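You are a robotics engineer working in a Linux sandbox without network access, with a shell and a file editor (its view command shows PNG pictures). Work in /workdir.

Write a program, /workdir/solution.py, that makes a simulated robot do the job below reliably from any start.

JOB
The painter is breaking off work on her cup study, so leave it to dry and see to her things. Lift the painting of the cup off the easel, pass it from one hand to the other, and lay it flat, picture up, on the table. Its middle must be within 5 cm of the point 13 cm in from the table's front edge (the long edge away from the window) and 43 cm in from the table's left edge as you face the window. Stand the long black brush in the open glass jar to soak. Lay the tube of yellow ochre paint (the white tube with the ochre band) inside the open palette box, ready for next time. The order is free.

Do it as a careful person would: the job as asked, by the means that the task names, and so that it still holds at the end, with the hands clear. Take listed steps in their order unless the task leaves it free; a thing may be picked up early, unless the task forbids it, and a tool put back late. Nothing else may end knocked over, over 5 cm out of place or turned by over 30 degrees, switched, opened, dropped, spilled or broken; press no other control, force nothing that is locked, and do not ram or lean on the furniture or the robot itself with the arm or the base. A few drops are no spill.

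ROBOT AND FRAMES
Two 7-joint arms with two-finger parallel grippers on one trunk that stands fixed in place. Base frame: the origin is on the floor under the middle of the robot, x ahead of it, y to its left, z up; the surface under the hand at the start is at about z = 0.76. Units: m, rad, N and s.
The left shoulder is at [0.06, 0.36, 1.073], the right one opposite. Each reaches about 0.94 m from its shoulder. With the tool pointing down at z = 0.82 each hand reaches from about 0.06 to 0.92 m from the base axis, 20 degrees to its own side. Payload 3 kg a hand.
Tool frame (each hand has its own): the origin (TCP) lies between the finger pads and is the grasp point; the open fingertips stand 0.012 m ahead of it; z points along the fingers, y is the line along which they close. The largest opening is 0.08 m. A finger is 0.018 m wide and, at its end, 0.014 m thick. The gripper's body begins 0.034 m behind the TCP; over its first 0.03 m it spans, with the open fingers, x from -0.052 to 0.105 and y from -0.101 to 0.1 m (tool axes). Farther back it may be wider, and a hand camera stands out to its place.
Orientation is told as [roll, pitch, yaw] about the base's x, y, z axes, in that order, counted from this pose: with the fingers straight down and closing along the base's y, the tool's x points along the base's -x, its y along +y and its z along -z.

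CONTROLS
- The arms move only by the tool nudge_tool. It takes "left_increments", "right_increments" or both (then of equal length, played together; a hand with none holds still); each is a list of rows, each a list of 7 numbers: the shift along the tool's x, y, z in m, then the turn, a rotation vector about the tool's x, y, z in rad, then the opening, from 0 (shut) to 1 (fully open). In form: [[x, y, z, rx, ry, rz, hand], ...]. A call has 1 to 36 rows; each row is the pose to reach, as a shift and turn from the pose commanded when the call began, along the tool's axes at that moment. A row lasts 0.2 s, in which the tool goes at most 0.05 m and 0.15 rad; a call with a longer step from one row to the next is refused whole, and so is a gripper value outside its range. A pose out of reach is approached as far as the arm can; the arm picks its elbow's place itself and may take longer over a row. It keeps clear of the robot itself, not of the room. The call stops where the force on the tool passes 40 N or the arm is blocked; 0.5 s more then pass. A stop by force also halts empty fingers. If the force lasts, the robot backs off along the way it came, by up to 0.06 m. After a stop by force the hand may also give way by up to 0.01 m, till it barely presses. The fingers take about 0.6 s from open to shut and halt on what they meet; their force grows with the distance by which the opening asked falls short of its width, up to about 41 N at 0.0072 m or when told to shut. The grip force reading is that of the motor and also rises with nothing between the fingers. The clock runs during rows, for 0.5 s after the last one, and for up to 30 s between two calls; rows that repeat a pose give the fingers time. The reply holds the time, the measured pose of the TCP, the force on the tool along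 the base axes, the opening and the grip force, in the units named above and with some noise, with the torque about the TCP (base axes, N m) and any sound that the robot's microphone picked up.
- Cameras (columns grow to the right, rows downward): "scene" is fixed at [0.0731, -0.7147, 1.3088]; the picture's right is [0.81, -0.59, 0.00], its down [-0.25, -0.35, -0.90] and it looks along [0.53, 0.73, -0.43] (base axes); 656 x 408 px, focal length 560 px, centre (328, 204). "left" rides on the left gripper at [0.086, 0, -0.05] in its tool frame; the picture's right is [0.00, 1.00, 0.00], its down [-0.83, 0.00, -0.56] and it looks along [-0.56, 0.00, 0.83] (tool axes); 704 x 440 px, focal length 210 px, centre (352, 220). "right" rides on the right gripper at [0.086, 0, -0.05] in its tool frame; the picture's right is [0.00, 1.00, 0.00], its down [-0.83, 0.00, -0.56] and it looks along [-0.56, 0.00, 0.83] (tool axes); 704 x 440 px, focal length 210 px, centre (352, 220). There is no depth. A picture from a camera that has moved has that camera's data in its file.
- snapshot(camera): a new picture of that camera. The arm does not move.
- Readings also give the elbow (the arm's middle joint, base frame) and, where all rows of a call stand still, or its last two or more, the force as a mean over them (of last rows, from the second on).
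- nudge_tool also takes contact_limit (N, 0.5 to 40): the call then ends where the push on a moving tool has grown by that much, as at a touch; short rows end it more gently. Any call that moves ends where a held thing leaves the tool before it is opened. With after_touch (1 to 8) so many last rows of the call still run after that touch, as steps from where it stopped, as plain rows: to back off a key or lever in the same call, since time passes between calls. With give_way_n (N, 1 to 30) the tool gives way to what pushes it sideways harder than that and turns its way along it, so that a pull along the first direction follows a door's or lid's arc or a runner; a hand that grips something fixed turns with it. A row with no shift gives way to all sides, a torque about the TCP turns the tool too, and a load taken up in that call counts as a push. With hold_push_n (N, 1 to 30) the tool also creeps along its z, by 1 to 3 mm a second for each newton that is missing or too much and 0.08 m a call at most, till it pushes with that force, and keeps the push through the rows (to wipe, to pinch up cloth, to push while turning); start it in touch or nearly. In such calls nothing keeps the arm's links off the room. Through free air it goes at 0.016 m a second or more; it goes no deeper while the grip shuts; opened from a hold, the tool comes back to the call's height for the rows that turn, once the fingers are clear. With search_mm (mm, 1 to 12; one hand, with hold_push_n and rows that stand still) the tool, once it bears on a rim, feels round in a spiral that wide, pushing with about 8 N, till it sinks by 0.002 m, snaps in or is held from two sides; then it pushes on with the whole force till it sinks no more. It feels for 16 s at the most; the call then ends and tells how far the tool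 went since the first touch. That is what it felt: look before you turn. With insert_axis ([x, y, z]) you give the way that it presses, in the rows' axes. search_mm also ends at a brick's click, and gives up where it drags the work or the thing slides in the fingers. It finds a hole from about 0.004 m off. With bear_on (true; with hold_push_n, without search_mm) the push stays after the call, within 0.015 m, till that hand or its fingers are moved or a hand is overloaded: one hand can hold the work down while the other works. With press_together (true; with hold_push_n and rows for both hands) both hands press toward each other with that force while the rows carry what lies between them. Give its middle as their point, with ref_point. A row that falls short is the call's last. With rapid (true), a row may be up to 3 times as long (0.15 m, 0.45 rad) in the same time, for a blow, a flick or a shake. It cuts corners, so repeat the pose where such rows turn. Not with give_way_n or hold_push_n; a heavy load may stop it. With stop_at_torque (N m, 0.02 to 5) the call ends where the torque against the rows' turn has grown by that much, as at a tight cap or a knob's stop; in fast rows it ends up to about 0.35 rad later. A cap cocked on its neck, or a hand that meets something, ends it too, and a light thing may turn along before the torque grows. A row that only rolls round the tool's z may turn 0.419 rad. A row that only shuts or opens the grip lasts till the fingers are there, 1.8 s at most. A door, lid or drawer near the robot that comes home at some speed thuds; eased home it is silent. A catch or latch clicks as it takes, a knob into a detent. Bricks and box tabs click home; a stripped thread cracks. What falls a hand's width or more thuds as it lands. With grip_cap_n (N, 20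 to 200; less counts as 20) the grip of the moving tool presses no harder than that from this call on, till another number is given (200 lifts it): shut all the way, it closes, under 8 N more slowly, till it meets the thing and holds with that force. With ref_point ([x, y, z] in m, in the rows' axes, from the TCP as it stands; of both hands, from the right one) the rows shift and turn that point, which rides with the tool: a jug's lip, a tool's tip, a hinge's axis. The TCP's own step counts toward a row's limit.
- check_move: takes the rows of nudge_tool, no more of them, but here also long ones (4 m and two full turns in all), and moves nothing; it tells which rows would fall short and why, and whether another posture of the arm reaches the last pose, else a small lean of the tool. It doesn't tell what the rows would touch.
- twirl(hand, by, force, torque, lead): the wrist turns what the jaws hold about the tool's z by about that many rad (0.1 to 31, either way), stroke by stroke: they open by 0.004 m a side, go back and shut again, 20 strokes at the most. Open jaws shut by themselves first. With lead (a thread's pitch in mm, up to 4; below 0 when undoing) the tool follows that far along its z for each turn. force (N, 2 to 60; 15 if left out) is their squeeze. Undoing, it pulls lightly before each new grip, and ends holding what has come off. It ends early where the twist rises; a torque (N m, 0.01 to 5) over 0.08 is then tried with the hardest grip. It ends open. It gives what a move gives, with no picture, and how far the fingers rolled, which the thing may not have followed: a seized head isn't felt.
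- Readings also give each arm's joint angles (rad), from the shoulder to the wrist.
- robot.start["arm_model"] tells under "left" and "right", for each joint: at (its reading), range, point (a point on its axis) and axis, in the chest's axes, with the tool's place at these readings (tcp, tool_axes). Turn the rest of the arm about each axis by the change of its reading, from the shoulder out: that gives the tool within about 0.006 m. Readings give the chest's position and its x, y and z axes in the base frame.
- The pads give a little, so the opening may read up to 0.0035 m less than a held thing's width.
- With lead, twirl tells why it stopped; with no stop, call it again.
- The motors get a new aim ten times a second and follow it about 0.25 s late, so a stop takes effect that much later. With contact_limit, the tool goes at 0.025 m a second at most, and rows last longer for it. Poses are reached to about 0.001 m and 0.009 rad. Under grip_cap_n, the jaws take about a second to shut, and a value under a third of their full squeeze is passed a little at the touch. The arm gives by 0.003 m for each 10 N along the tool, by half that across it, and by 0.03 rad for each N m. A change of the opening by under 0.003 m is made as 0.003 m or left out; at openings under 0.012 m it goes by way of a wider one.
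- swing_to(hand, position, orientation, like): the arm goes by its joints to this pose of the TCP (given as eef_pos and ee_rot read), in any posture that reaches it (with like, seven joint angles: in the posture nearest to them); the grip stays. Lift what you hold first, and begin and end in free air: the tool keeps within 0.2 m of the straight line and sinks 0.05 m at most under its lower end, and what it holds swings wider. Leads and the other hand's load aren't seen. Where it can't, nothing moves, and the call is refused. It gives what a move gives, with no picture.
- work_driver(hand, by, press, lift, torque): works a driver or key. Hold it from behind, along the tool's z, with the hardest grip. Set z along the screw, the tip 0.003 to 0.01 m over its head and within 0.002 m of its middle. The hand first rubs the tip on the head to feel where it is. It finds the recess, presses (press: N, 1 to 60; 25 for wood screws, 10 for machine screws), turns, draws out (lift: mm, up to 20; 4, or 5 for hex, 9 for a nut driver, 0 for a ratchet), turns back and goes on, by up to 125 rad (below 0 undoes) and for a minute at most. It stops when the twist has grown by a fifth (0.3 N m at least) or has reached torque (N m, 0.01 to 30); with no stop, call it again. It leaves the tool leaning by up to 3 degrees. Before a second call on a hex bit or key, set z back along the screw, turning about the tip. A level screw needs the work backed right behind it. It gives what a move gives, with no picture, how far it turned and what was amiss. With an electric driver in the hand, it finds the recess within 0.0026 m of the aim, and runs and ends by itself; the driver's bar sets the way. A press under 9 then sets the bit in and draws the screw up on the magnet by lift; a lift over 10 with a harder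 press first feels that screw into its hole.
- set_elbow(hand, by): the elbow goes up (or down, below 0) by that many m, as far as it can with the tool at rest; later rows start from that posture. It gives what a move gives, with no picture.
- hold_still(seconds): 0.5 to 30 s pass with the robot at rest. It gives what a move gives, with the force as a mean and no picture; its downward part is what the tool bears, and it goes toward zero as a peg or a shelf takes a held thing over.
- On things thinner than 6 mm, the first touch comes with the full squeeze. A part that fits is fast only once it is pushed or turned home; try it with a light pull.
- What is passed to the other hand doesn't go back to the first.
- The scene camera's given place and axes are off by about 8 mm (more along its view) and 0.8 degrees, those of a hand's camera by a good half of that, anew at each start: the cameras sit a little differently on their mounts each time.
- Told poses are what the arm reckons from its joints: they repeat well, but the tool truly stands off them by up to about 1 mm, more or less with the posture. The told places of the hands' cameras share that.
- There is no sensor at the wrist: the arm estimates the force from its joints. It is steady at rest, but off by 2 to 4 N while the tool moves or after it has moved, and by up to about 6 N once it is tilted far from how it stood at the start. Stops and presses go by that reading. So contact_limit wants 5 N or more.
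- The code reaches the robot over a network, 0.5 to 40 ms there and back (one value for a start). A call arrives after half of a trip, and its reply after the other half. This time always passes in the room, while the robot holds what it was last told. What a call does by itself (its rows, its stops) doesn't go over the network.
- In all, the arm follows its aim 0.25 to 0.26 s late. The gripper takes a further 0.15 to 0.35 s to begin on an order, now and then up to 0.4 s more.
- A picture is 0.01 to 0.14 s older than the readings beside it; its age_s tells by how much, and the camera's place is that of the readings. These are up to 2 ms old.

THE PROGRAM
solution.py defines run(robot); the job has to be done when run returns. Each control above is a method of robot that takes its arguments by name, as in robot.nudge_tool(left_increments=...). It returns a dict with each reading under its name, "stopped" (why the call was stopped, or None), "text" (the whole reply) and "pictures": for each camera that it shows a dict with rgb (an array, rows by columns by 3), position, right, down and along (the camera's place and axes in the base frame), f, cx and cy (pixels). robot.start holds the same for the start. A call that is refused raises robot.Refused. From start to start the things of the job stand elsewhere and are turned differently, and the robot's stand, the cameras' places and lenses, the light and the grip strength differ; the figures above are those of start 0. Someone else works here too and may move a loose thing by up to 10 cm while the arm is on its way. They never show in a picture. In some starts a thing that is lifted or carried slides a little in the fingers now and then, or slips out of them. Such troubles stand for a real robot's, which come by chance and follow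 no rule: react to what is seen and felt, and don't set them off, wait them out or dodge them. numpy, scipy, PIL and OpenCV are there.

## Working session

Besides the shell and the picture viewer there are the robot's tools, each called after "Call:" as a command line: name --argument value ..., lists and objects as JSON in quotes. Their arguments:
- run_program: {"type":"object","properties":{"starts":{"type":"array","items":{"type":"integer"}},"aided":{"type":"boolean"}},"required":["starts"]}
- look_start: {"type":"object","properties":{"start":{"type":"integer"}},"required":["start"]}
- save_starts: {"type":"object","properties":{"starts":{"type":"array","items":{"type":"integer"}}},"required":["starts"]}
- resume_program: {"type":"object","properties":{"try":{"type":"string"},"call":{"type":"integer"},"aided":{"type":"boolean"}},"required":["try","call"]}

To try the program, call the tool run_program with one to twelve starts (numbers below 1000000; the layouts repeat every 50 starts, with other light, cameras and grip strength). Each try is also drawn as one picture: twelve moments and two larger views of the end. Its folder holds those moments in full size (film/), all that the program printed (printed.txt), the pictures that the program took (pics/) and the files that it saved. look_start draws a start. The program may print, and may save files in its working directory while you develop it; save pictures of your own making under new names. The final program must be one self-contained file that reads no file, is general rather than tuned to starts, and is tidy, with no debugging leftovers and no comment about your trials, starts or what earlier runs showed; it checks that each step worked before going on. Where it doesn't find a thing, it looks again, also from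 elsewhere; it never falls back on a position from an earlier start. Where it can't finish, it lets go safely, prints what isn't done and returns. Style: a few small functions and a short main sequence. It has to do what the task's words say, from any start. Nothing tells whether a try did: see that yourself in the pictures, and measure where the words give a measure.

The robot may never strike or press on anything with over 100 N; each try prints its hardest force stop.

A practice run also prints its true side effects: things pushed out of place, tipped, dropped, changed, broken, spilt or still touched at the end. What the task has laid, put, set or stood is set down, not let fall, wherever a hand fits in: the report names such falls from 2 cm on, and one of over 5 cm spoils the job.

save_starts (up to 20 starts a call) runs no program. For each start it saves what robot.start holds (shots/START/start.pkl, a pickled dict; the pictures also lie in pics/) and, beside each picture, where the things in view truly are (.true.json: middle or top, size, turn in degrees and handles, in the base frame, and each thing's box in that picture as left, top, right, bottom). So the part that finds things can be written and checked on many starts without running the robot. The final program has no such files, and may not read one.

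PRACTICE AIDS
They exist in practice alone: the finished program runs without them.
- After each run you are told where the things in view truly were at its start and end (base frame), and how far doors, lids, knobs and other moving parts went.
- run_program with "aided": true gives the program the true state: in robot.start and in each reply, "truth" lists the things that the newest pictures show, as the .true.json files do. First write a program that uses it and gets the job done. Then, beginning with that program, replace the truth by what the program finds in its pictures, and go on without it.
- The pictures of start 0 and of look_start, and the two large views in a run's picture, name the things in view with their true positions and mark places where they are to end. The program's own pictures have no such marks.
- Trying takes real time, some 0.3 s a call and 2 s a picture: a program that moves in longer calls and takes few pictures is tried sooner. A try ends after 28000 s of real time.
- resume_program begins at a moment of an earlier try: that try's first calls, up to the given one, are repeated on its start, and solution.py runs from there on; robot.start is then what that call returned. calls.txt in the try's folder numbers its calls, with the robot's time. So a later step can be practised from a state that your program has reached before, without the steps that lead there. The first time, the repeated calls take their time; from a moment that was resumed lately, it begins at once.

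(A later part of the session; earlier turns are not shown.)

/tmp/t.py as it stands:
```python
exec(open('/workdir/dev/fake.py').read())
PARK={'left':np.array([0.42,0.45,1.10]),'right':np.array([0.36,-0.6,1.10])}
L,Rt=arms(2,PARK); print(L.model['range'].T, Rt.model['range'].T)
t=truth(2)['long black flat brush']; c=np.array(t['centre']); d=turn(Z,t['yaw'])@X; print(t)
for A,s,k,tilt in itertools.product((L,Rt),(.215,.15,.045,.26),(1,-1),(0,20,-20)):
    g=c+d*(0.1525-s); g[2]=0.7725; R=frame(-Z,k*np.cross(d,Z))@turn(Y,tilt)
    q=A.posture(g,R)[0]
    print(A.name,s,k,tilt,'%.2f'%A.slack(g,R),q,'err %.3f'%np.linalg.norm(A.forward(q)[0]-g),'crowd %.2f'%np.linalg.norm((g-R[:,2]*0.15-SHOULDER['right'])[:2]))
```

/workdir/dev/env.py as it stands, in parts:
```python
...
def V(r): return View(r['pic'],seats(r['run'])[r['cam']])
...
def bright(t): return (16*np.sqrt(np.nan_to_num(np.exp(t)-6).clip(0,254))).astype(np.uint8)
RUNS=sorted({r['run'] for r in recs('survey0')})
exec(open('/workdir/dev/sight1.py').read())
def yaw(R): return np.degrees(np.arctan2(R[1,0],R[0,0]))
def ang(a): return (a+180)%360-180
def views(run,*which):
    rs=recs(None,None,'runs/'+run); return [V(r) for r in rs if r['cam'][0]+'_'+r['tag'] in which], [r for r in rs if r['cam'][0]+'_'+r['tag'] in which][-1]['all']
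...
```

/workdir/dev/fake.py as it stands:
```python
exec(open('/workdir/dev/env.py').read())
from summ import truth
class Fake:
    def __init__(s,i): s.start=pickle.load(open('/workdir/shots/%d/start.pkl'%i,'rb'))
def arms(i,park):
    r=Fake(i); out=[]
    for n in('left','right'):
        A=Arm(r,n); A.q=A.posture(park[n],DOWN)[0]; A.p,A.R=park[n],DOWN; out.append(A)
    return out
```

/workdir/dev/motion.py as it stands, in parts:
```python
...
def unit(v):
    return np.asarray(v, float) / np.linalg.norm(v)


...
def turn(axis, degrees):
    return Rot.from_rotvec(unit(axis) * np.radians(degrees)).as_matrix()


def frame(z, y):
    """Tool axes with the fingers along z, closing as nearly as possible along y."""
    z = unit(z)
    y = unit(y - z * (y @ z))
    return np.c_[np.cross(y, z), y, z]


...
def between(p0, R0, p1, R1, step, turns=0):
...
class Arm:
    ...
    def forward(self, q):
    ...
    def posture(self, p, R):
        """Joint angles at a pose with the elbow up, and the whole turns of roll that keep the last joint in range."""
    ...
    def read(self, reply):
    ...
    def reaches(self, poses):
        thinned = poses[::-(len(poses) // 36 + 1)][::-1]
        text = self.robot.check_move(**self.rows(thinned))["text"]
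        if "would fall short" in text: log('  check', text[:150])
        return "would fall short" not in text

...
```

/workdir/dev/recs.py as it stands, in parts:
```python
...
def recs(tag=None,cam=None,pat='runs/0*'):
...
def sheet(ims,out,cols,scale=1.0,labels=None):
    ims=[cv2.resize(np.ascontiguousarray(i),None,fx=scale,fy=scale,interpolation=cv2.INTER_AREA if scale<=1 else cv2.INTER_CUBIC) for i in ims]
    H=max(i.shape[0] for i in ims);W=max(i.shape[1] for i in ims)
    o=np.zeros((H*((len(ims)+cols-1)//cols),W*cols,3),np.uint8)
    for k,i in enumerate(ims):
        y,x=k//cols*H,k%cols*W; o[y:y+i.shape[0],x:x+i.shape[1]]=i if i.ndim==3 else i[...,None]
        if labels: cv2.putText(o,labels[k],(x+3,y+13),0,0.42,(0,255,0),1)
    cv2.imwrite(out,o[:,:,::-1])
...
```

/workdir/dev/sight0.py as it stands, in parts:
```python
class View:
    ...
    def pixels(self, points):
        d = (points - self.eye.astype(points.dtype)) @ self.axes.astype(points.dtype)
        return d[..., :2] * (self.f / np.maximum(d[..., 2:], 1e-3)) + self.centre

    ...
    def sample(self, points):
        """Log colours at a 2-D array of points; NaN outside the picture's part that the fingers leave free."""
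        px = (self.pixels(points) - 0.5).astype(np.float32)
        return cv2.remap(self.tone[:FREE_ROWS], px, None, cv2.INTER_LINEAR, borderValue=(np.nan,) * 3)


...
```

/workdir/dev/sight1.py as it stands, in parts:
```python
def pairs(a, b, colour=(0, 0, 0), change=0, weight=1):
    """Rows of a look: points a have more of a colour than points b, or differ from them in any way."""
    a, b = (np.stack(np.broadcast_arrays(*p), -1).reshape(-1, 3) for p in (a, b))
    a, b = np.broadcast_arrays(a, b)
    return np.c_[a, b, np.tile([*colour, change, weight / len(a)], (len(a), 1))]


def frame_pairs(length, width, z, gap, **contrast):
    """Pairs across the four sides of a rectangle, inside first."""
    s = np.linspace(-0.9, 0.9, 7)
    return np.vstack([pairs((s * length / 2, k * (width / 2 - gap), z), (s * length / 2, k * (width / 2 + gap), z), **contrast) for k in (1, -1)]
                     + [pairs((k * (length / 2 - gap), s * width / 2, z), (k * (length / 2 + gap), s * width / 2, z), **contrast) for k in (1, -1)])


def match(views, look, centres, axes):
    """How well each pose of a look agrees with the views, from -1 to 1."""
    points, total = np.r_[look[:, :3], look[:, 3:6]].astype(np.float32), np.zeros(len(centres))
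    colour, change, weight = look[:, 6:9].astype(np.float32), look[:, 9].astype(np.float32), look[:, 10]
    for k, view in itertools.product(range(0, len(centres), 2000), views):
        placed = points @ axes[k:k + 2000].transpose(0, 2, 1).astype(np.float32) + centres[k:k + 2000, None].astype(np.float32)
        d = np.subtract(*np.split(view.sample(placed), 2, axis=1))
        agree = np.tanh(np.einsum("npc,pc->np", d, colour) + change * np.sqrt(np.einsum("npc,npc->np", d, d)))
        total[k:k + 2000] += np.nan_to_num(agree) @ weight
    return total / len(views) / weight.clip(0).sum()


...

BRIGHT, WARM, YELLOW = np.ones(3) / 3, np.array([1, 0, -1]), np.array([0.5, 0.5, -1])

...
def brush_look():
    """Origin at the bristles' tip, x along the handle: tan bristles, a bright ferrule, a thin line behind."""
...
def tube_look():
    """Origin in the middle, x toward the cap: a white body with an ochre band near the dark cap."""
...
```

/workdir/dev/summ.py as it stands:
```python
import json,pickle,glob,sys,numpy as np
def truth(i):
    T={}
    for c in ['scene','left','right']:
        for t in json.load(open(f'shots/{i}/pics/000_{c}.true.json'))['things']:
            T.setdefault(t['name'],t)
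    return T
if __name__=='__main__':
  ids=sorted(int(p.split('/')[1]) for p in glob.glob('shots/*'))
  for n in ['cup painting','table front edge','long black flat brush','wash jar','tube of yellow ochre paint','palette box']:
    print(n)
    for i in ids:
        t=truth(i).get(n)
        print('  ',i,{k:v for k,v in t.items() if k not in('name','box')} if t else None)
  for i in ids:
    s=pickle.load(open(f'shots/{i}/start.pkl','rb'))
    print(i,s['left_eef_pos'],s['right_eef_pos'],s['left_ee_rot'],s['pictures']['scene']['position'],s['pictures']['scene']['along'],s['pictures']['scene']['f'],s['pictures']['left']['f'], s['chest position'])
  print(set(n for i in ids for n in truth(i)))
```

```bash
cd /workdir && sed -i "s#open(f'shots/{i}/pics#open(f'/workdir/shots/{i}/pics#" dev/summ.py && python /tmp/t.py 2>&1 | tail -49
```

```text
{'name': 'long black flat brush', 'centre': [0.249, -0.349, 0.764], 'size': [0.305, 0.011, 0.009], 'yaw': 109.0, 'tilt': 1, 'foot_top_z': [0.757, 0.77], 'box': [333, 152, 402, 188]}
left 0.215 1 0 0.01 [ 1.3   1.31  0.    0.71 -0.    1.12  0.07] err 0.000 crowd 0.21
left 0.215 1 20 -0.47 [1.3  1.55 0.   0.23 0.02 1.63 0.06] err 0.055 crowd 0.25
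left 0.215 1 -20 0.61 [ 1.3   1.06  0.    1.31 -0.06  0.42  0.11] err 0.000 crowd 0.19
left 0.215 -1 0 0.01 [ 1.31  1.31 -0.    0.71  0.    1.12 -3.08] err 0.000 crowd 0.21
left 0.215 -1 20 0.59 [ 1.33  1.06 -0.03  1.31 -0.    0.42 -3.06] err 0.000 crowd 0.19
left 0.215 -1 -20 -0.47 [ 1.3   1.55  0.    0.23  0.02  1.63 -3.08] err 0.055 crowd 0.25
left 0.15 1 0 0.66 [ 1.31  0.97  0.01  1.36 -0.01  0.81  0.07] err 0.000 crowd 0.19
left 0.15 1 20 -0.22 [1.3  1.41 0.   0.48 0.02 1.59 0.06] err 0.002 crowd 0.21
left 0.15 1 -20 0.82 [ 1.31  0.88 -0.01  1.67 -0.08  0.24  0.15] err 0.000 crowd 0.18
left 0.15 -1 0 0.58 [ 1.31  0.97 -0.    1.36  0.    0.81 -3.07] err 0.000 crowd 0.19
left 0.15 -1 20 0.56 [ 1.37  0.88 -0.06  1.67  0.05  0.24 -3.09] err 0.000 crowd 0.18
left 0.15 -1 -20 -0.22 [ 1.3   1.41 -0.    0.48  0.02  1.59 -3.08] err 0.002 crowd 0.21
left 0.045 1 0 1.03 [ 1.31  0.7   0.01  1.89 -0.01  0.55  0.09] err 0.000 crowd 0.19
left 0.045 1 20 0.84 [1.31 0.85 0.   1.54 0.03 1.1  0.06] err 0.000 crowd 0.18
left 0.045 1 -20 0.59 [ 1.39  0.68 -0.06  2.11  0.02  0.01  0.09] err 0.000 crowd 0.21
left 0.045 -1 0 0.59 [ 1.33  0.7  -0.    1.89  0.    0.55 -3.06] err 0.000 crowd 0.19
left 0.045 -1 20 0.35 [ 1.47  0.68 -0.1   2.1   0.32  0.02 -3.3 ] err 0.000 crowd 0.21
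left 0.045 -1 -20 0.56 [ 1.32  0.85  0.    1.54  0.03  1.1  -3.08] err 0.000 crowd 0.18
left 0.26 1 0 -0.23 [ 1.3   1.45  0.    0.47 -0.    1.17  0.06] err 0.028 crowd 0.24
left 0.26 1 20 0.31 [1.29 1.11 0.   1.01 0.02 1.28 0.05] err 0.120 crowd 0.28
left 0.26 1 -20 0.22 [ 1.3   1.26  0.    0.92 -0.04  0.61  0.09] err 0.000 crowd 0.21
left 0.26 -1 0 -0.23 [ 1.3   1.45 -0.    0.47  0.    1.17 -3.08] err 0.028 crowd 0.24
left 0.26 -1 20 0.22 [ 1.31  1.26 -0.01  0.92 -0.02  0.61 -3.06] err 0.000 crowd 0.21
left 0.26 -1 -20 0.31 [ 1.3   1.11  0.    1.01  0.02  1.28 -3.09] err 0.120 crowd 0.28
right 0.215 1 0 -0.17 [-0.23  0.16  0.01  3.21  0.01 -0.22  1.01] err 0.000 crowd 0.21
right 0.215 1 20 0.02 [-0.19  0.1   0.    3.02  1.    0.36  0.05] err 0.000 crowd 0.25
right 0.215 1 -20 -0.21 [-1.46 -0.47  1.42  3.24 -0.84 -0.18  2.05] err 0.032 crowd 0.19
right 0.215 -1 0 -0.17 [-0.23  0.16 -0.    3.21 -0.   -0.22 -2.13] err 0.000 crowd 0.21
right 0.215 -1 20 0.04 [-0.31  0.11  0.02  2.99 -2.11  0.33 -0.1 ] err 0.000 crowd 0.19
right 0.215 -1 -20 0.02 [-0.19  0.1   0.    3.02  1.    0.36 -3.09] err 0.000 crowd 0.25
right 0.15 1 0 -0.23 [ 0.07  0.17 -0.    3.27 -0.   -0.3   1.31] err 0.000 crowd 0.19
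right 0.15 1 20 -0.03 [ 0.13  0.08  0.    3.07  1.39  0.35 -0.02] err 0.000 crowd 0.21
right 0.15 1 -20 -0.02 [-0.27  0.08  0.27  3.06 -1.88  0.37 -3.17] err 0.001 crowd 0.18
right 0.15 -1 0 -0.23 [ 0.07  0.17  0.    3.27  0.   -0.3  -1.83] err 0.000 crowd 0.19
right 0.15 -1 20 -0.02 [-0.01  0.08  0.02  3.06 -1.89  0.35 -0.  ] err 0.000 crowd 0.18
right 0.15 -1 -20 -0.03 [ 0.14  0.08 -0.    3.07  1.39  0.35 -3.16] err 0.000 crowd 0.21
right 0.045 1 0 -0.23 [ 0.64  0.17 -0.    3.27 -0.   -0.29  1.87] err 0.000 crowd 0.19
right 0.045 1 20 -0.01 [ 0.7   0.09 -0.    3.05  1.92  0.35  0.01] err 0.000 crowd 0.18
right 0.045 1 -20 -0.03 [ 0.54  0.08  0.03  3.07 -1.35  0.35 -3.13] err 0.000 crowd 0.21
right 0.045 -1 0 -0.23 [ 0.63  0.17  0.    3.27  0.   -0.29 -1.27] err 0.000 crowd 0.19
right 0.045 -1 20 -0.03 [ 0.56  0.08  0.01  3.07 -1.34  0.35  0.01] err 0.000 crowd 0.21
right 0.045 -1 -20 -0.01 [ 0.71  0.09 -0.01  3.05  1.92  0.35 -3.13] err 0.000 crowd 0.18
right 0.26 1 0 -0.10 [-0.39  0.16  0.01  3.14  0.02 -0.16  0.84] err 0.000 crowd 0.24
right 0.26 1 20 0.08 [-0.38  0.13  0.    2.96  0.76  0.39  0.11] err 0.000 crowd 0.28
right 0.26 1 -20 -0.09 [-1.97 -0.75  1.77  3.13 -0.95 -0.51  2.08] err 0.017 crowd 0.21
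right 0.26 -1 0 -0.10 [-0.38  0.16 -0.01  3.14 -0.01 -0.16 -2.28] err 0.000 crowd 0.24
right 0.26 -1 20 0.11 [-0.47  0.15  0.01  2.92 -2.2   0.3  -0.18] err 0.000 crowd 0.21
right 0.26 -1 -20 0.08 [-0.38  0.13  0.    2.96  0.76  0.39 -3.03] err 0.000 crowd 0.28
```

```bash
cd /workdir && grep -n check runs/016_start252/log.txt | cut -c1-220; grep -n -B1 -A12 "def brush_grip" runs/016_start252/solution.py | head -5; cat runs/015_start2/printed.txt | cut -c1-200 | head -60
```

```text
32:  check left hand would fall short: row 22, 23, 24, 25, 26, 27 (row 22: the arm is stretched; short by 0.04 m and 0.052 rad; no clear posture reaches the last
33:  check left hand would fall short: row 17, 18, 19, 20 (row 17: the arm is stretched; short by 0.042 m and 0.192 rad; no clear posture reaches the last pose f
243-    return np.array(t['centre']),np.array([np.cos(yaw),np.sin(yaw),0])
244:def brush_grip(arms,c,d):
245-    out=[]
246-    for A,s,k,tilt in itertools.product(arms,(.215,.15,.09,.045,.26),(1,-1),(0,20,-20)):
247-        g=c+d*(0.1525-s); g[2]=0.7725+abs(tilt)*0.0001; R=frame(-Z,k*np.cross(d,Z))@turn(Y,tilt)
```

```bash
cd /workdir && tail -5 runs/016_start252/calls.txt; cp solution.py dev/sol_a3.py; cat dev/motion.py dev/a3.py > solution.py; cat >> solution.py <<'E'
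def run(robot):
    L,Rt=Arm(robot,'left'),Arm(robot,'right')
    print(L.q,Rt.q,Rt.p,Rt.R, Rt.model['at'], Rt.forward(Rt.q)[0])
    c=np.array([0.249, -0.349, 0.764]); d=turn(Z,109)@X
    for s,k,tilt in itertools.product((.215,.26),(1,-1),(0,20,-20)):
        A=Rt; g=c+d*(0.1525-s); g[2]=0.7725; R=frame(-Z,k*np.cross(d,Z))@turn(Y,tilt)
        q,n=A.posture(g,R)
        print(s,k,tilt,q.round(2),n,A.reaches(between(A.p,A.R,g+Z*0.1,R,0.04,n)+between(g+Z*0.1,R,g,R,0.04)))
E
```

```text
102 132.8 s nudge_tool
103 135.8 s swing_to
104 136.8 s hold_still
105 137.3 s check_move
106 137.4 s check_move
```

Call:
resume_program --try "016_start252" --call 104 --aided true

```text
start 252: the program ran to its end; ended at 137 s after 12 calls; force stops 0; side effects: none; picture: runs/017_start252/film.png
truly, at the start (base frame, m): cup painting middle [0.718, 0.073, 0.86], turned -74.0 degrees; table front edge top [0.33, -0.2, 0.76], turned -90.0 degrees; long black flat brush middle [0.249, -0.349, 0.764], turned 109.0 degrees; wash jar top [0.58, 0.28, 0.764], turned -90.0 degrees; tube of yellow ochre paint middle [0.8, -0.327, 0.767], turned -90.0 degrees; palette top [0.546, -0.318, 0.764], turned -92.0 degrees; palette box middle [0.546, -0.318, 0.777], turned -92.0 degrees; blob of yellow ochre paint middle [0.606, -0.382, 0.773], slid to -0.0 (shut 0.0, open 0.002); blob of crimson paint middle [0.619, -0.291, 0.772], slid to -0.0 (shut 0.0, open 0.002); brush wash jar middle [0.58, 0.28, 0.806], turned -90.0 degrees; blob of white paint middle [0.637, -0.299, 0.775], slid to -0.0 (shut 0.0, open 0.002); black paint rag middle [0.592, 0.057, 0.766], its own corners [[0.497, 0.184, 0.761], [0.53, -0.051, 0.762], [0.695, -0.055, 0.761], [0.655,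 0.146, 0.77]], 71% lying open; blob of orange paint middle [0.629, -0.264, 0.776], slid to -0.0 (shut 0.0, open 0.002); blob of yellow paint middle [0.611, -0.443, 0.773], slid to -0.0 (shut 0.0, open 0.002); table easel middle [0.724, 0.075, 0.842], turned -74.0 degrees; eraser middle [0.485, 0.25, 0.766], turned -80.0 degrees
truly, at the end (base frame, m): cup painting middle [0.33, 0.202, 0.762], turned -90.0 degrees; table front edge top [0.33, -0.2, 0.76], turned -90.0 degrees; long black flat brush middle [0.249, -0.349, 0.764], turned 109.0 degrees; wash jar top [0.58, 0.28, 0.764], turned -90.0 degrees; tube of yellow ochre paint middle [0.8, -0.327, 0.767], turned -90.0 degrees; palette top [0.546, -0.318, 0.764], turned -92.0 degrees; varnish spray button middle [0.485, 0.585, 0.917], slid to -0.0 (shut 0.0, open 0.003); can of picture varnish middle [0.485, 0.585, 0.834], turned -90.0 degrees; work lamp head middle [0.696, -0.653, 1.246], turned to -35.0 degrees (shut -35.0, open 0.0); brush wash jar middle [0.58, 0.28, 0.806], turned -90.0 degrees; eraser middle [0.485, 0.25, 0.766], turned -80.0 degrees; blank canvas panel middle [0.625, 0.44, 0.762], turned -88.0 degrees; steel oil dipper middle [0.635, -0.625, 0.773], turned -90.0 degrees; wide green brush middle [0.611, -0.544, 0.767], turned -3.0 degrees; blob of yellow paint middle [0.611, -0.443, 0.773], slid to -0.0 (shut 0.0, open 0.002); red round brush middle [0.623, -0.504, 0.763], turned -1.0 degrees
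truly, parts that move: blob of yellow ochre paint slides from 0 (shut) to 2 (open) mm: -0 at the start, -0 to -0 on the way, -0 at the end; blob of crimson paint slides from 0 (shut) to 2 (open) mm: -0 at the start, -0 to -0 on the way, -0 at the end; blob of white paint slides from 0 (shut) to 2 (open) mm: -0 at the start, -0 to -0 on the way, -0 at the end; blob of orange paint slides from 0 (shut) to 2 (open) mm: -0 at the start, -0 to -0 on the way, -0 at the end; blob of yellow paint slides from 0 (shut) to 2 (open) mm: -0 at the start, -0 to -0 on the way, -0 at the end; varnish spray button slides from 0 (shut) to 3 (open) mm: -0 at the start, -0 to -0 on the way, -0 at the end; blob of brown paint slides from 0 (shut) to 2 (open) mm: -0 at the start, -0 to -0 on the way, -0 at the end; blob of violet paint slides from 0 (shut) to 2 (open) mm: -0 at the start, -0 to -0 on the way, -0 at the end
[-0.25  -0.572  0.003  2.55   0.005  1.166 -0.253] [-2.389  1.292  2.157  2.421 -0.942  1.716  0.166] [ 0.3601 -0.5999  1.0999] [[-1.     0.002  0.   ]
 [ 0.002  1.     0.   ]
 [ 0.     0.    -1.   ]] [ 0.0061 -0.2843  0.0454  2.4457  0.0155  0.98    0.0417] [ 0.36   -0.5996  1.0998]
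0.215 1 0 [-3.33  2.03  0.05  3.21 -3.09  2.09  1.05] -0.0 False
0.215 1 20 [-3.61  2.35  0.13  3.07 -2.61  2.5   1.06] -0.0 False
0.215 1 -20 [-2.98  1.78  0.03  3.23 -3.46  1.79  1.31] -0.0 False
0.215 -1 0 [-3.35  2.03  0.03  3.21 -3.11  2.09 -2.11] 0.0 False
0.215 -1 20 [-2.99  1.78  0.02  3.23 -3.47  1.79 -1.84] 0.0 False
0.215 -1 -20 [-3.66  2.35  0.06  3.08 -2.69  2.52 -2.13] 0.0 False
0.26 1 0 [-3.47  2.21  0.08  3.14 -3.06  2.2   0.91] -0.0 False
0.26 1 20 [-3.59  2.52  0.26  2.97 -2.49  2.57  1.07] -0.0 True
0.26 1 -20 [-3.2   1.9   0.04  3.18 -3.43  1.79  1.09] -0.0 False
0.26 -1 0 [-3.49  2.21  0.05  3.14 -3.09  2.2  -2.25] 0.0 False
0.26 -1 20 [-3.21  1.9   0.03  3.18 -3.44  1.78 -2.07] 0.0 False
0.26 -1 -20 [-3.73  2.53  0.1   2.98 -2.65  2.62 -2.18] 0.0 False
```

```bash
cd /workdir; cut -c1-150 runs/016_start252/log.txt | sed -n 6,31p; for r in 322 388 447 510 564; do grep -h "^low r\|^watch\|^over r" runs/016_start$r/log.txt | cut -c1-140 | sed -n '1p;3p;4p'; done
```

```text
survey r t 30.4 [ 0.3547 -0.2495  1.0679] o 0.0801 F [-0.8 -0.3 -0.9] q [-0.23 -0.86  0.52  2.72  0.41  1.25 -0.02] 
survey r t 34.5 [ 0.6058 -0.0487  1.064 ] o 0.0801 F [ 0.6 -0.3 -2.4] q [-0.2   0.56  0.97  1.52 -0.54  1.52  2.05] 
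survey r t 38.4 [ 0.4751 -0.1216  1.0699] o 0.0801 F [ 2.2 -1.2 -2.5] q [-1.43  0.58  2.11  2.38 -0.79  1.08  1.11] 
survey r t 41.6 [ 0.554  -0.1317  1.0317] o 0.0801 F [ 0.4  0.5 -1. ] q [-1.    0.72  1.62  2.09 -0.74  1.2   0.07] 
survey r t 45.0 [ 0.6012 -0.2752  1.052 ] o 0.0801 F [ 2.   1.3 -2.2] q [-1.37  1.03  1.78  2.19 -1.1   1.21 -1.07] 
pre l t 61.4 [0.706  0.2335 0.9044] o 0.044 F [-1.7 -1.   5.5] q [-0.15  0.72  0.05  1.85  1.69  1.46  1.23] | [0.718, 0.073, 0.86] yaw -74.0 tilt 52 
shut l t 66.3 [0.7228 0.1765 0.9044] o 0.0037 F [-1.4 -2.6  4.8] q [-0.09  0.75  0.1   1.8   1.75  1.37  1.23] | [0.717, 0.072, 0.86] yaw -74.0 tilt 5
lift1 l t 67.7 [0.7298 0.1786 0.9305] o 0.0037 F [-2.5 -0.9  4.3] q [-0.09  0.71  0.1   1.79  1.75  1.36  1.27] | [0.724, 0.075, 0.886] yaw -74.0 tilt
lift2 l t 69.0 [0.7098 0.1785 0.9895] o 0.0037 F [-1.  -0.7  3.5] q [-0.11  0.54  0.12  1.92  1.75  1.35  1.32] | [0.704, 0.075, 0.945] yaw -74.0 tilt
hand l t 73.9 [0.4746 0.1922 0.9722] o 0.0037 F [-1.  -1.7  5.6] q [-0.2   0.04  0.15  2.74  1.9   1.44  1.91] | [0.46, 0.08, 0.972] yaw -68.0 tilt 0 
seen l t 80.0 [0.4749 0.1921 0.9721] o 0.0037 F [ 0.  -0.6  4.9] q [-0.2   0.04  0.15  2.74  1.89  1.44  1.91] | [0.46, 0.08, 0.972] yaw -68.0 tilt 0 
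shut r t 88.3 [ 0.4963 -0.0111  0.9716] o 0.0037 F [ 2.6  0.2 -2.6] q [-0.94  1.46  1.37  2.23  0.24  0.71 -0.36] | [0.46, 0.08, 0.972] yaw -68.0 tilt
alone r t 91.2 [ 0.4963 -0.0112  0.9714] o 0.0037 F [ 0.2  0.1 -0.7] q [-0.94  1.45  1.37  2.23  0.24  0.71 -0.36] | [0.46, 0.08, 0.971] yaw -68.0 til
away l t 101.2 [0.3601 0.4003 1.1177] o 0.0595 F [-5.2 -1.   2.4] q [-0.08 -0.68 -0.28  2.57  0.29  1.47 -1.88] | [0.46, 0.08, 0.97] yaw -68.0 tilt 1 
over r t 104.9 [0.3304 0.2092 0.9794] o 0.0037 F [ 2.7  1.3 -1.9] q [0.39 0.29 0.74 2.22 0.21 0.25 0.87] | [0.33, 0.258, 0.894] yaw -90.0 tilt 60 z [0
stood r t 107.7 [0.3303 0.2108 0.9495] o 0.0037 F [1.4 0.3 0.1] q [0.43 0.36 0.7  2.22 0.18 0.18 0.87] | [0.33, 0.26, 0.865] yaw -90.0 tilt 60 z [0.76
open r t 109.8 [0.3293 0.2107 0.9493] o 0.0117 F [ 1.1 -0.3 -0.9] q [0.44 0.35 0.7  2.23 0.18 0.18 0.88] | [0.33, 0.259, 0.864] yaw -90.0 tilt 59 z [0
slid r t 111.3 [0.3295 0.2015 0.9673] o 0.0117 F [ 1.6  0.4 -2.4] q [0.38 0.3  0.75 2.25 0.23 0.21 0.85] | [0.33, 0.258, 0.864] yaw -90.0 tilt 59 z [0
shut r t 112.7 [0.3294 0.2015 0.9672] o 0.0036 F [ 1.5  0.5 -2.2] q [0.38 0.3  0.75 2.25 0.22 0.21 0.85] | [0.33, 0.26, 0.865] yaw -90.0 tilt 60 z [0.
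low r t 115.8 [0.3308 0.1026 0.8603] o 0.0036 F [ 1.3  0.7 -3.7] q [-0.39  1.32  1.12  2.59 -0.17 -0.57  0.18] | [0.33, 0.21, 0.812] yaw -90.0 tilt 24
open r t 117.3 [0.3309 0.1025 0.8601] o 0.0298 F [ 1.3  0.4 -4.7] q [-0.39  1.32  1.12  2.59 -0.17 -0.57  0.18] | [0.331, 0.207, 0.806] yaw -90.0 tilt
open r t 118.9 [0.3309 0.1025 0.8601] o 0.0547 F [ 1.3  0.5 -4.6] q [-0.39  1.32  1.12  2.59 -0.17 -0.57  0.18] | [0.331, 0.205, 0.8] yaw -90.0 tilt 1
open r t 120.4 [0.3309 0.1025 0.86  ] o 0.0797 F [ 1.2  0.6 -4.7] q [-0.39  1.32  1.12  2.59 -0.17 -0.57  0.18] | [0.331, 0.203, 0.794] yaw -90.0 tilt
low r t 123.9 [0.3302 0.103  0.8068] o 0.0797 F [ 2.4  1.  -1.7] q [-0.02  0.87  0.98  2.5   0.29 -0.41  0.3 ] | [0.33, 0.202, 0.762] yaw -90.0 tilt 0
end l t 128.0 [0.3598 0.4002 1.118 ] o 0.0595 F [-2.4 -0.7  3.6] q [-0.08 -0.68 -0.28  2.57  0.29  1.47 -1.88] | [0.33, 0.202, 0.762] yaw -90.0 tilt 0
goal [0.33 0.2  0.76]
over r t 109.9 [0.3307 0.2107 0.9803] o 0.0038 F [-1.4  0.1  0.5] q [0.37 0.3  0.76 2.22 0.2  0.25 0.88] | [0.33, 0.26, 0.895] yaw -90.0 til
low r t 129.2 [0.331  0.104  0.8057] o 0.0799 F [-0.6  1.1  1.4] q [-0.02  0.89  1.    2.49  0.36 -0.43  0.23] | [0.328, 0.202, 0.762] yaw -
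watch r t 202.1 [0.4894 0.1995 1.0768] o 0.0799 F [-0.1  0.6  3.3] q [-0.04  0.47  1.05  1.9  -1.06  0.53  0.92] 
over r t 110.7 [0.3307 0.21   0.979 ] o 0.0038 F [-1.9  0.4  0. ] q [0.39 0.29 0.74 2.22 0.22 0.25 0.86] | [0.33, 0.259, 0.894] yaw -89.0 ti
low r t 130.0 [0.3298 0.1029 0.8072] o 0.0798 F [-1.   0.8  2.3] q [-0.03  0.89  1.02  2.49  0.39 -0.43  0.19] | [0.33, 0.202, 0.762] yaw -9
watch r t 208.4 [0.4894 0.1992 1.0741] o 0.0353 F [-1.3  0.4  0.8] q [-0.04  0.48  1.06  1.89 -1.07  0.55  0.93] 
over r t 108.5 [0.3816 0.2099 0.9806] o 0.0036 F [ 1.5 -1.8 -0.6] q [0.32 0.36 0.74 2.12 0.16 0.3  0.83] | [0.381, 0.259, 0.897] yaw -90.0 t
low r t 127.9 [0.3798 0.1025 0.8075] o 0.0796 F [0.9 0.4 0.3] q [-0.05  0.86  0.94  2.41  0.25 -0.29  0.28] | [0.378, 0.201, 0.762] yaw -90.
watch r t 205.3 [0.4545 0.2695 1.0768] o 0.0796 F [ 0.8 -0.8  0.9] q [ 0.18  0.56  0.96  1.75 -1.01  0.55  0.78] 
over r t 108.7 [0.4301 0.2604 0.9801] o 0.0037 F [-2.   0.   0.3] q [0.5  0.52 0.56 1.84 0.08 0.4  0.87] | [0.431, 0.31, 0.897] yaw -90.0 ti
low r t 128.4 [0.4305 0.1517 0.8063] o 0.0795 F [-0.4  1.6  0.5] q [ 0.09  0.88  0.84  2.17  0.22 -0.14  0.34] | [0.429, 0.253, 0.762] yaw -
watch r t 174.6 [0.5808 0.2358 1.0728] o 0.0795 F [-1.1  0.3  0.8] q [ 0.04  0.83  1.09  1.52 -1.16  0.7   0.66] 
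over r t 110.0 [0.3813 0.2606 0.98  ] o 0.0038 F [-0.4 -0.9  0.4] q [0.55 0.45 0.56 1.96 0.1  0.35 0.92] | [0.381, 0.311, 0.894] yaw -90.0 t
low r t 129.3 [0.3806 0.153  0.8068] o 0.0798 F [ 0.  -0.9  0.6] q [ 0.12  0.86  0.86  2.28  0.22 -0.26  0.39] | [0.378, 0.253, 0.762] yaw -
watch r t 171.5 [0.5497 0.2417 1.0748] o 0.0798 F [ 0.  -1.   0.6] q [ 0.06  0.75  1.06  1.6  -1.13  0.66  0.72] 
```

```bash
cd /workdir && python - <<'E'
s=open('dev/sight1.py').read()
a=s.index('def match('); b=s.index('BRIGHT, WARM, YELLOW =')
s=s[:a]+'''def match(views, look, centres, axes, least=1):
    """How well each pose of a look agrees with the views, from -1 to 1; least is the part of it that should be in view."""
    look, centres, axes = map(np.float32, (look, centres, axes))
    points, colour, change = np.r_[look[:, :3], look[:, 3:6]], look[:, 6:9], look[:, 9]
    weight = look[:, 10] / look[:, 10].clip(0).sum()
    total, seen = np.zeros((2, len(centres)))
    for k, view in itertools.product(range(0, len(centres), 2000), views):
        part = slice(k, k + 2000)
        d = np.subtract(*np.split(view.sample(points @ axes[part].transpose(0, 2, 1) + centres[part, None]), 2, axis=1))
        agree = np.tanh(np.einsum("npc,pc->np", d, colour) + change * np.sqrt(np.einsum("npc,npc->np", d, d)))
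        total[part] += np.nan_to_num(agree) @ weight
        seen[part] += np.isfinite(agree) @ weight.clip(0)
    return total / np.maximum(seen, least)


def find(views, look, centre, axes, span, tries=3000, least=1):
    """The best pose of a look within a span (shift in m, turn in degrees, in its own axes) of a guess."""
    span, random = np.r_[span[:3], np.radians(span[3:])], np.random.default_rng(0)

    def pose(x):
        return centre + x[:, :3] @ axes.T, axes @ Rot.from_euler("xyz", x[:, 3:]).as_matrix()

    x = (np.arange(tries)[:, None] * np.sqrt([2, 3, 5, 7, 11, 13]) % 1 * 2 - 1) * span
    score, step = match(views, look, *pose(x), least), np.minimum(span, [0.008] * 3 + [0.1] * 3)
    for keep in (300, 200, 120, 80, 50, 30, 20, 12, 8, 5, 3, 2, 1, 1, 1, 1):
        x = x[np.argsort(-score)[:keep]]
        noise = random.normal(size=(keep, 3000 // max(keep, 5), 6)) * step
        noise *= np.linspace(0, 1, noise.shape[1])[:, None] ** 2
        brood = (x[:, None] + noise).clip(-span * 1.1, span * 1.1)
        scores = match(views, look, *pose(brood.reshape(-1, 6)), least).reshape(keep, -1)
        x, score, step = brood[np.arange(keep), scores.argmax(1)], scores.max(1), step * 0.9
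    centres, all_axes = pose(x)
    return centres[0], all_axes[0], score[0]


'''+s[b:]
open('dev/sight1.py','w').write(s)
E
cat > /tmp/t.py <<'E'
exec(open('/workdir/dev/env.py').read())
def bpose(t):
    d=turn(Z,t['yaw'])@turn(Y,t['tilt'] if t['tilt']>5 else 0)@X
    return np.array(t['centre'])+d*.1525,-d
print('hover')
for r in recs('brush_hover',None,'runs/01*'):
    if r['run']<'016': continue
    v=V(r); t=r['all']['long black flat brush']; tP=turn(Z,t['yaw']+180); tc=t['centre']-tP[:,0]*.1525; tc[2]=.765
    c,R,s=find([v],brush_look(),tc,tP,[.01,.02,0,0,0,5],least=.3)
    f=[find([v],brush_look(),tc+k*tP[:,1]*.05,tP,[.01,.02,0,0,0,5],least=.3)[2] for k in(1,-1)]
    print(r['run'],(c+R[:,0]*.215-tc-tP[:,0]*.215)@tP*1000,'%.1f %.2f'%(ang(yaw(R)-yaw(tP)),s),np.array(f))
def upright():
    handle,head=np.linspace(.065,.2,14),np.linspace(.004,.05,6)
    return np.vstack([pairs((handle,0,k*.008),(handle,0,0),1.5*BRIGHT,change=.5,weight=2) for k in(1,-1)]+[pairs((handle,0,.008),(handle,0,-.008),change=2,weight=-1)]
      +[pairs((head,0,k*.007),(head,0,0),change=2,weight=.5) for k in(1,-1)]+[pairs(([.045,.052],0,0),([.07,.063],0,0),BRIGHT)])
print('in hand')
for r in recs('jar_before,jar_above,jar_in,jar_done',None,'runs/016*'):
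    v=V(r)
    if r['tag']=='jar_before': continue
    t=r['all']['long black flat brush']; tc,x=bpose(t); z=unit(np.cross(x,np.cross(Z,x))); z=unit(np.cross(np.cross(x,Z),x))*-1; tP=np.c_[x,np.cross(z,x),z]
    look=upright(); look[:,[0,3]]-=.215
    if r['tag']!='jar_above': look=look[look[:,0]>-.11]
    c,R,s=find([v],look,tc+x*.215,tP,[.04,0,.01,0,30,0],least=.7)
    b=[q for q in r['R'] if q['tag']=='jar_before'][0]; f=find([V(b)],look,tc+x*.215,tP,[.04,0,.01,0,30,0],least=.7)[2]
    print(r['run'],r['tag'],t['tilt'],(c-R[:,0]*.215-tc)@tP*1000,'%.2f false %.2f'%(s,f))
print('tube')
def band():
    y=np.array([-.006,0,.006])
    return np.vstack([pairs((0.022, y, 0.014), (white, y, 0.013), 1.5 * YELLOW) for white in (0.007, 0.036, -0.02)]+[pairs((x, y, 0.01), (0.048, y*.6, 0.01), BRIGHT) for x in(.036,0,-.03)])
for r in recs('tube,tube_hover,tube_done',None,'runs/01*'):
    v=V(r); t=r['all']['tube of yellow ochre paint']; tP=turn(Z,t['yaw']); tc=np.array(t['centre'])
    look=band() if r['tag']=='tube_done' else tube_look()
    c,R,s=find([v],look,tc,tP,[.12,.12,0,0,0,180],30000); f=''
    if r['tag']=='tube_done':
        b=[q for q in r['R'] if q['tag']=='survey2' and q['cam']=='right'][0]; f='false %.2f'%find([V(b)],look,tc,tP,[.12,.12,0,0,0,180],30000)[2]
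    print(r['run'],r['tag'],(c-tc)@tP*1000,'%.1f %.2f'%(ang(yaw(R)-yaw(tP)),s),f)
E
python /tmp/t.py
```

```text
hover
016_start322 [1.29 0.7  0.  ] 0.5 0.89 [0.25 0.6 ]
016_start322 [7.32 0.04 0.  ] -0.4 0.73 [0.48 0.4 ]
016_start388 [-1.52  3.24  0.  ] 0.6 0.88 [0.2  0.23]
016_start388 [6.61 1.05 0.  ] -0.3 0.65 [0.36 0.33]
016_start447 [-0.31  2.54  0.  ] 0.7 0.93 [0.21 0.37]
016_start447 [8.94 0.39 0.  ] -0.4 0.70 [0.38 0.36]
016_start510 [-10.16  -1.14   0.  ] -0.8 0.74 [0.34 0.29]
016_start564 [ 5.64 -0.5   0.  ] 0.2 0.71 [0.35 0.36]
in hand
016_start322 jar_above 77 [0.46 0.   1.21] 0.87 false 0.54
016_start322 jar_in 71 [-7.44  0.   -5.06] 0.82 false 0.28
016_start322 jar_done 61 [-33.21  -0.    -2.47] 0.53 false 0.52
016_start388 jar_above 79 [-0.84 -0.   -1.01] 0.89 false 0.52
016_start388 jar_in 74 [-4.46  0.   -1.6 ] 0.88 false 0.25
016_start388 jar_done 61 [-33.63   0.    -5.3 ] 0.63 false 0.45
016_start447 jar_above 78 [ 5.55 -0.   -0.55] 0.94 false 0.34
016_start447 jar_in 70 [-28.36   0.     6.16] 0.92 false 0.47
016_start447 jar_done 61 [44.   -0.    4.86] 0.93 false 0.51
016_start510 jar_above 77 [ 1.74 -0.   -0.48] 0.92 false 0.59
016_start510 jar_in 70 [-9.68  0.   -5.65] 0.88 false 0.31
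016_start510 jar_done 61 [39.09  0.   -2.06] 0.69 false 0.40
016_start564 jar_above 79 [ 1.31  0.   -1.45] 0.90 false 0.51
016_start564 jar_in 74 [-8.59  0.   -9.21] 0.89 false 0.19
016_start564 jar_done 61 [35.82 -0.   -2.76] 0.65 false 0.37
tube
014_start155 tube [ 0.08 -0.08  0.  ] 4.1 0.86 
014_start155 tube_hover [-0.86  0.92  0.  ] 3.8 0.92 
014_start155 tube_done [-1.57 -8.81  0.  ] 13.8 0.88 false 0.84
014_start208 tube [-0.54  1.08  0.  ] -1.6 0.88 
014_start208 tube_hover [ 0.12 -0.13  0.  ] 0.6 0.92 
014_start208 tube_done [-2.38 -4.03  0.  ] 4.4 0.90 false 0.71
016_start322 tube [ 0.25 -0.97  0.  ] -1.4 0.90 
016_start322 tube_hover [-0.77  1.11  0.  ] 2.7 0.95 
016_start322 tube_done [  0.49 -10.34   0.  ] 19.2 0.88 false 0.79
016_start388 tube [-0.24 -1.68  0.  ] -1.8 0.92 
016_start388 tube_hover [-1.08 -0.66  0.  ] -0.0 0.95 
016_start388 tube_done [-1.51 -5.16  0.  ] 9.1 0.86 false 0.78
016_start447 tube [-0.04 -0.74  0.  ] -1.9 0.91 
016_start447 tube_hover [0.58 0.03 0.  ] -0.3 0.93 
016_start447 tube_done [-1.69 -7.63  0.  ] 14.0 0.88 false 0.76
016_start510 tube [-1.19 -0.51  0.  ] -1.0 0.91 
016_start510 tube_hover [ 0.49 -3.13  0.  ] -0.0 0.90 
016_start564 tube [-1.04 -1.25  0.  ] -1.5 0.90 
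016_start564 tube_hover [-1.72  0.67  0.  ] 1.3 0.95 
016_start564 tube_done [-3.4  -3.51  0.  ] 1.6 0.81 false 0.77
```

```bash
cd /workdir && cat > /tmp/t.py <<'E'
exec(open('/workdir/dev/env.py').read())
T=recs('tube_done',None,'runs/016_start322')[0]['all']; b=T['palette box']; P=turn(Z,b['yaw'])
for k,t in T.items():
    if k.startswith('blob'): print(k,((np.array(t['centre'])-b['centre'])@P*1000)[:2],end='; ')
print()
def bl():
    x,y=np.array([[-.137,-.1,-.136,-.03],[.061,.09,.011,.07]])
    return np.vstack([frame_pairs(0.325, 0.24, 0, gap, colour=BRIGHT - WARM,weight=.5) for gap in (0.004, 0.02)]
      +[frame_pairs(0.325, 0.24, 0.025, .003, colour=BRIGHT - WARM),frame_pairs(0.336, 0.251, 0.025, .003, colour=BRIGHT+WARM)]
      +[pairs((-x,-y,0),(x,y,.003),BRIGHT,weight=2)])
for run in RUNS[3:]:
  for w in[('r_survey0','r_survey1','r_survey2'),('r_survey2',),('r_survey4',),('l_survey2',),('r_tube_done',)]:
    try: vs,T=views(run,*w)
    except IndexError: continue
    t=T['palette box']; tP=turn(Z,t['yaw']); tc=t['centre']
    c,R,s=find(vs,bl(),np.array([.6,-.25,.77]),I,[.3,.3,0,0,0,180],40000); print(run[9:],w[-1],((c-tc)@tP*1000)[:2],'%.1f %.2f'%(ang(yaw(R)-yaw(tP)),s),end=' | ')
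  print()
def band():
    y=np.array([-.006,0,.006]); x=np.array([-.035,-.02,-.005])
    return np.vstack([pairs((0.022, y, 0.014), (white, y, 0.013), 1.5 * YELLOW) for white in (0.007, 0.036, -0.02)]+[pairs((x, y, 0.01), (0.048, y*.6, 0.01), BRIGHT) for x in(.036,0,-.03)]
      +[pairs((x,0,0),(x+.012,k*.008,.003),change=2,weight=-1) for k in(1,-1)])
for r in recs('tube_done',None,'runs/01*'):
    v=V(r); t=r['all']['tube of yellow ochre paint']; tP=turn(Z,t['yaw']); tc=np.array(t['centre'])
    look=band()
    c,R,s=find([v],look,tc,tP,[.12,.12,0,0,0,180],30000); f=''
    b=[q for q in r['R'] if q['tag']=='survey2' and q['cam']=='right'][0]; f='false %.2f near %.2f'%(find([V(b)],look,tc,tP,[.12,.12,0,0,0,180],30000)[2],find([V(b)],look,tc,tP,[.03,.03,0,0,0,30])[2])
    print(r['run'],r['tag'],(c-tc)@tP*1000,'%.1f %.2f'%(ang(yaw(R)-yaw(tP)),s),f)
E
python /tmp/t.py
```

```text
blob of yellow paint [121.26  70.89]; blob of brown paint [-135.82   11.37]; blob of blue paint [-135.95   61.38]; blob of orange paint [-57.59  81.02]; blob of white paint [-23.44  89.42]; blob of crimson paint [-29.76  71.53]; blob of violet paint [-100.43   90.77]; blob of yellow ochre paint [61.11 62.94]; 
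252 r_survey2 [-2.13 -3.48] -1.0 0.56 | 252 r_survey2 [-2.44 -5.46] -0.4 0.61 | 252 r_survey4 [-2.41  0.27] 0.1 0.45 | Traceback (most recent call last):
  File "/tmp/t.py", line 15, in <module>
    t=T['palette box']; tP=turn(Z,t['yaw']); tc=t['centre']
      ~^^^^^^^^^^^^^^^
KeyError: 'palette box'
```

```bash
cd /workdir && sed -i "s/    t=T\['palette box'\]; tP/    t=views(run,'r_survey4')[1]['palette box']; tP/" /tmp/t.py && python /tmp/t.py
```

```text
blob of yellow paint [121.26  70.89]; blob of brown paint [-135.82   11.37]; blob of blue paint [-135.95   61.38]; blob of orange paint [-57.59  81.02]; blob of white paint [-23.44  89.42]; blob of crimson paint [-29.76  71.53]; blob of violet paint [-100.43   90.77]; blob of yellow ochre paint [61.11 62.94]; 
252 r_survey2 [-2.13 -3.48] -1.0 0.56 | 252 r_survey2 [-2.44 -5.46] -0.4 0.61 | 252 r_survey4 [-2.41  0.27] 0.1 0.45 | 252 l_survey2 [-3.51 -2.93] -0.7 0.44 | 
322 r_survey2 [-2.36 -3.02] 0.1 0.54 | 322 r_survey2 [-2.45 -1.52] -0.4 0.56 | 322 r_survey4 [-4.16  4.08] -0.1 0.45 | 322 l_survey2 [-0.34 -2.79] -0.1 0.43 | 322 r_tube_done [-3.06  6.78] 0.8 0.51 | 
388 r_survey2 [-3.   -5.71] 0.3 0.46 | 388 r_survey2 [-2.72 -6.76] 0.3 0.50 | 388 r_survey4 [-5.61 -2.78] 0.3 0.44 | 388 l_survey2 [1.77 4.19] -0.0 0.40 | 388 r_tube_done [-2.76 -3.95] 0.3 0.47 | 
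447 r_survey2 [-2.79 -4.38] 0.3 0.46 | 447 r_survey2 [-2.37  4.48] 2.0 0.46 | 447 r_survey4 [-5.82 -2.17] 0.6 0.38 | 447 l_survey2 [ 3.06 -3.34] -0.1 0.42 | 447 r_tube_done [-2.23  3.08] 2.1 0.47 | 
510 r_survey2 [-1.45 -4.05] -0.1 0.44 | 510 r_survey2 [-2.63 12.26] 1.4 0.40 | 510 r_survey4 [-8.05 -2.02] 1.2 0.44 | 510 l_survey2 [ 0.51 -1.87] -0.9 0.49 | 
564 r_survey2 [-1.82 -6.04] 0.1 0.46 | 564 r_survey2 [-2.08 -6.41] -0.3 0.44 | 564 r_survey4 [-2.68 -4.27] 0.6 0.48 | 564 l_survey2 [-0.85 -4.21] 1.7 0.48 | 564 r_tube_done [-3.07 -0.82] 1.3 0.47 | 
014_start155 tube_done [-3.73 -0.27  0.  ] 3.1 0.83 false 0.74 near 0.23
014_start208 tube_done [-2.63 -2.31  0.  ] 2.6 0.85 false 0.65 near 0.27
016_start322 tube_done [  1.47 -13.46   0.  ] 24.5 0.82 false 0.64 near 0.25
016_start388 tube_done [-3.52 -0.24  0.  ] 0.4 0.82 false 0.68 near 0.19
016_start447 tube_done [-3.78  0.08  0.  ] 3.6 0.83 false 0.66 near 0.23
016_start564 tube_done [-2.44 -5.38  0.  ] 3.8 0.77 false 0.63 near 0.20
```

```bash
cd /workdir && cat > /tmp/t.py <<'E'
exec(open('/workdir/dev/env.py').read())
ims=[]
for run,tag in[('322','tube_done'),('447','survey3'),('564','survey4'),('510','survey2')]:
    r=recs(tag,'right','runs/016_start'+run)[0]; t=r['all']['palette box']; v=V(r); P=turn(Z,t['yaw']); c=np.r_[t['centre'][:2],0]
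    im=cv2.resize(bright(v.tone),None,fx=2,fy=2,interpolation=cv2.INTER_CUBIC)
    for (l,w,z),col in[((.335,.25,.795),(0,255,0)),((.325,.24,.77),(0,0,255))]:
        Q=np.array([[-1,-1],[1,-1],[1,1],[-1,1]])*[l/2,w/2]; px=v.pixels(c+np.c_[Q,[z]*4]@P.T)
        cv2.polylines(im,[np.int32(px*2*16-8)],True,col,1,cv2.LINE_AA,4)
    x=int(np.clip(px[:,0].mean()*2-470,0,468)); ims.append(im[:540,x:x+940])
sheet(ims,'/workdir/view/a.png',2,1)
E
python /tmp/t.py
```

```text
(no output)
```

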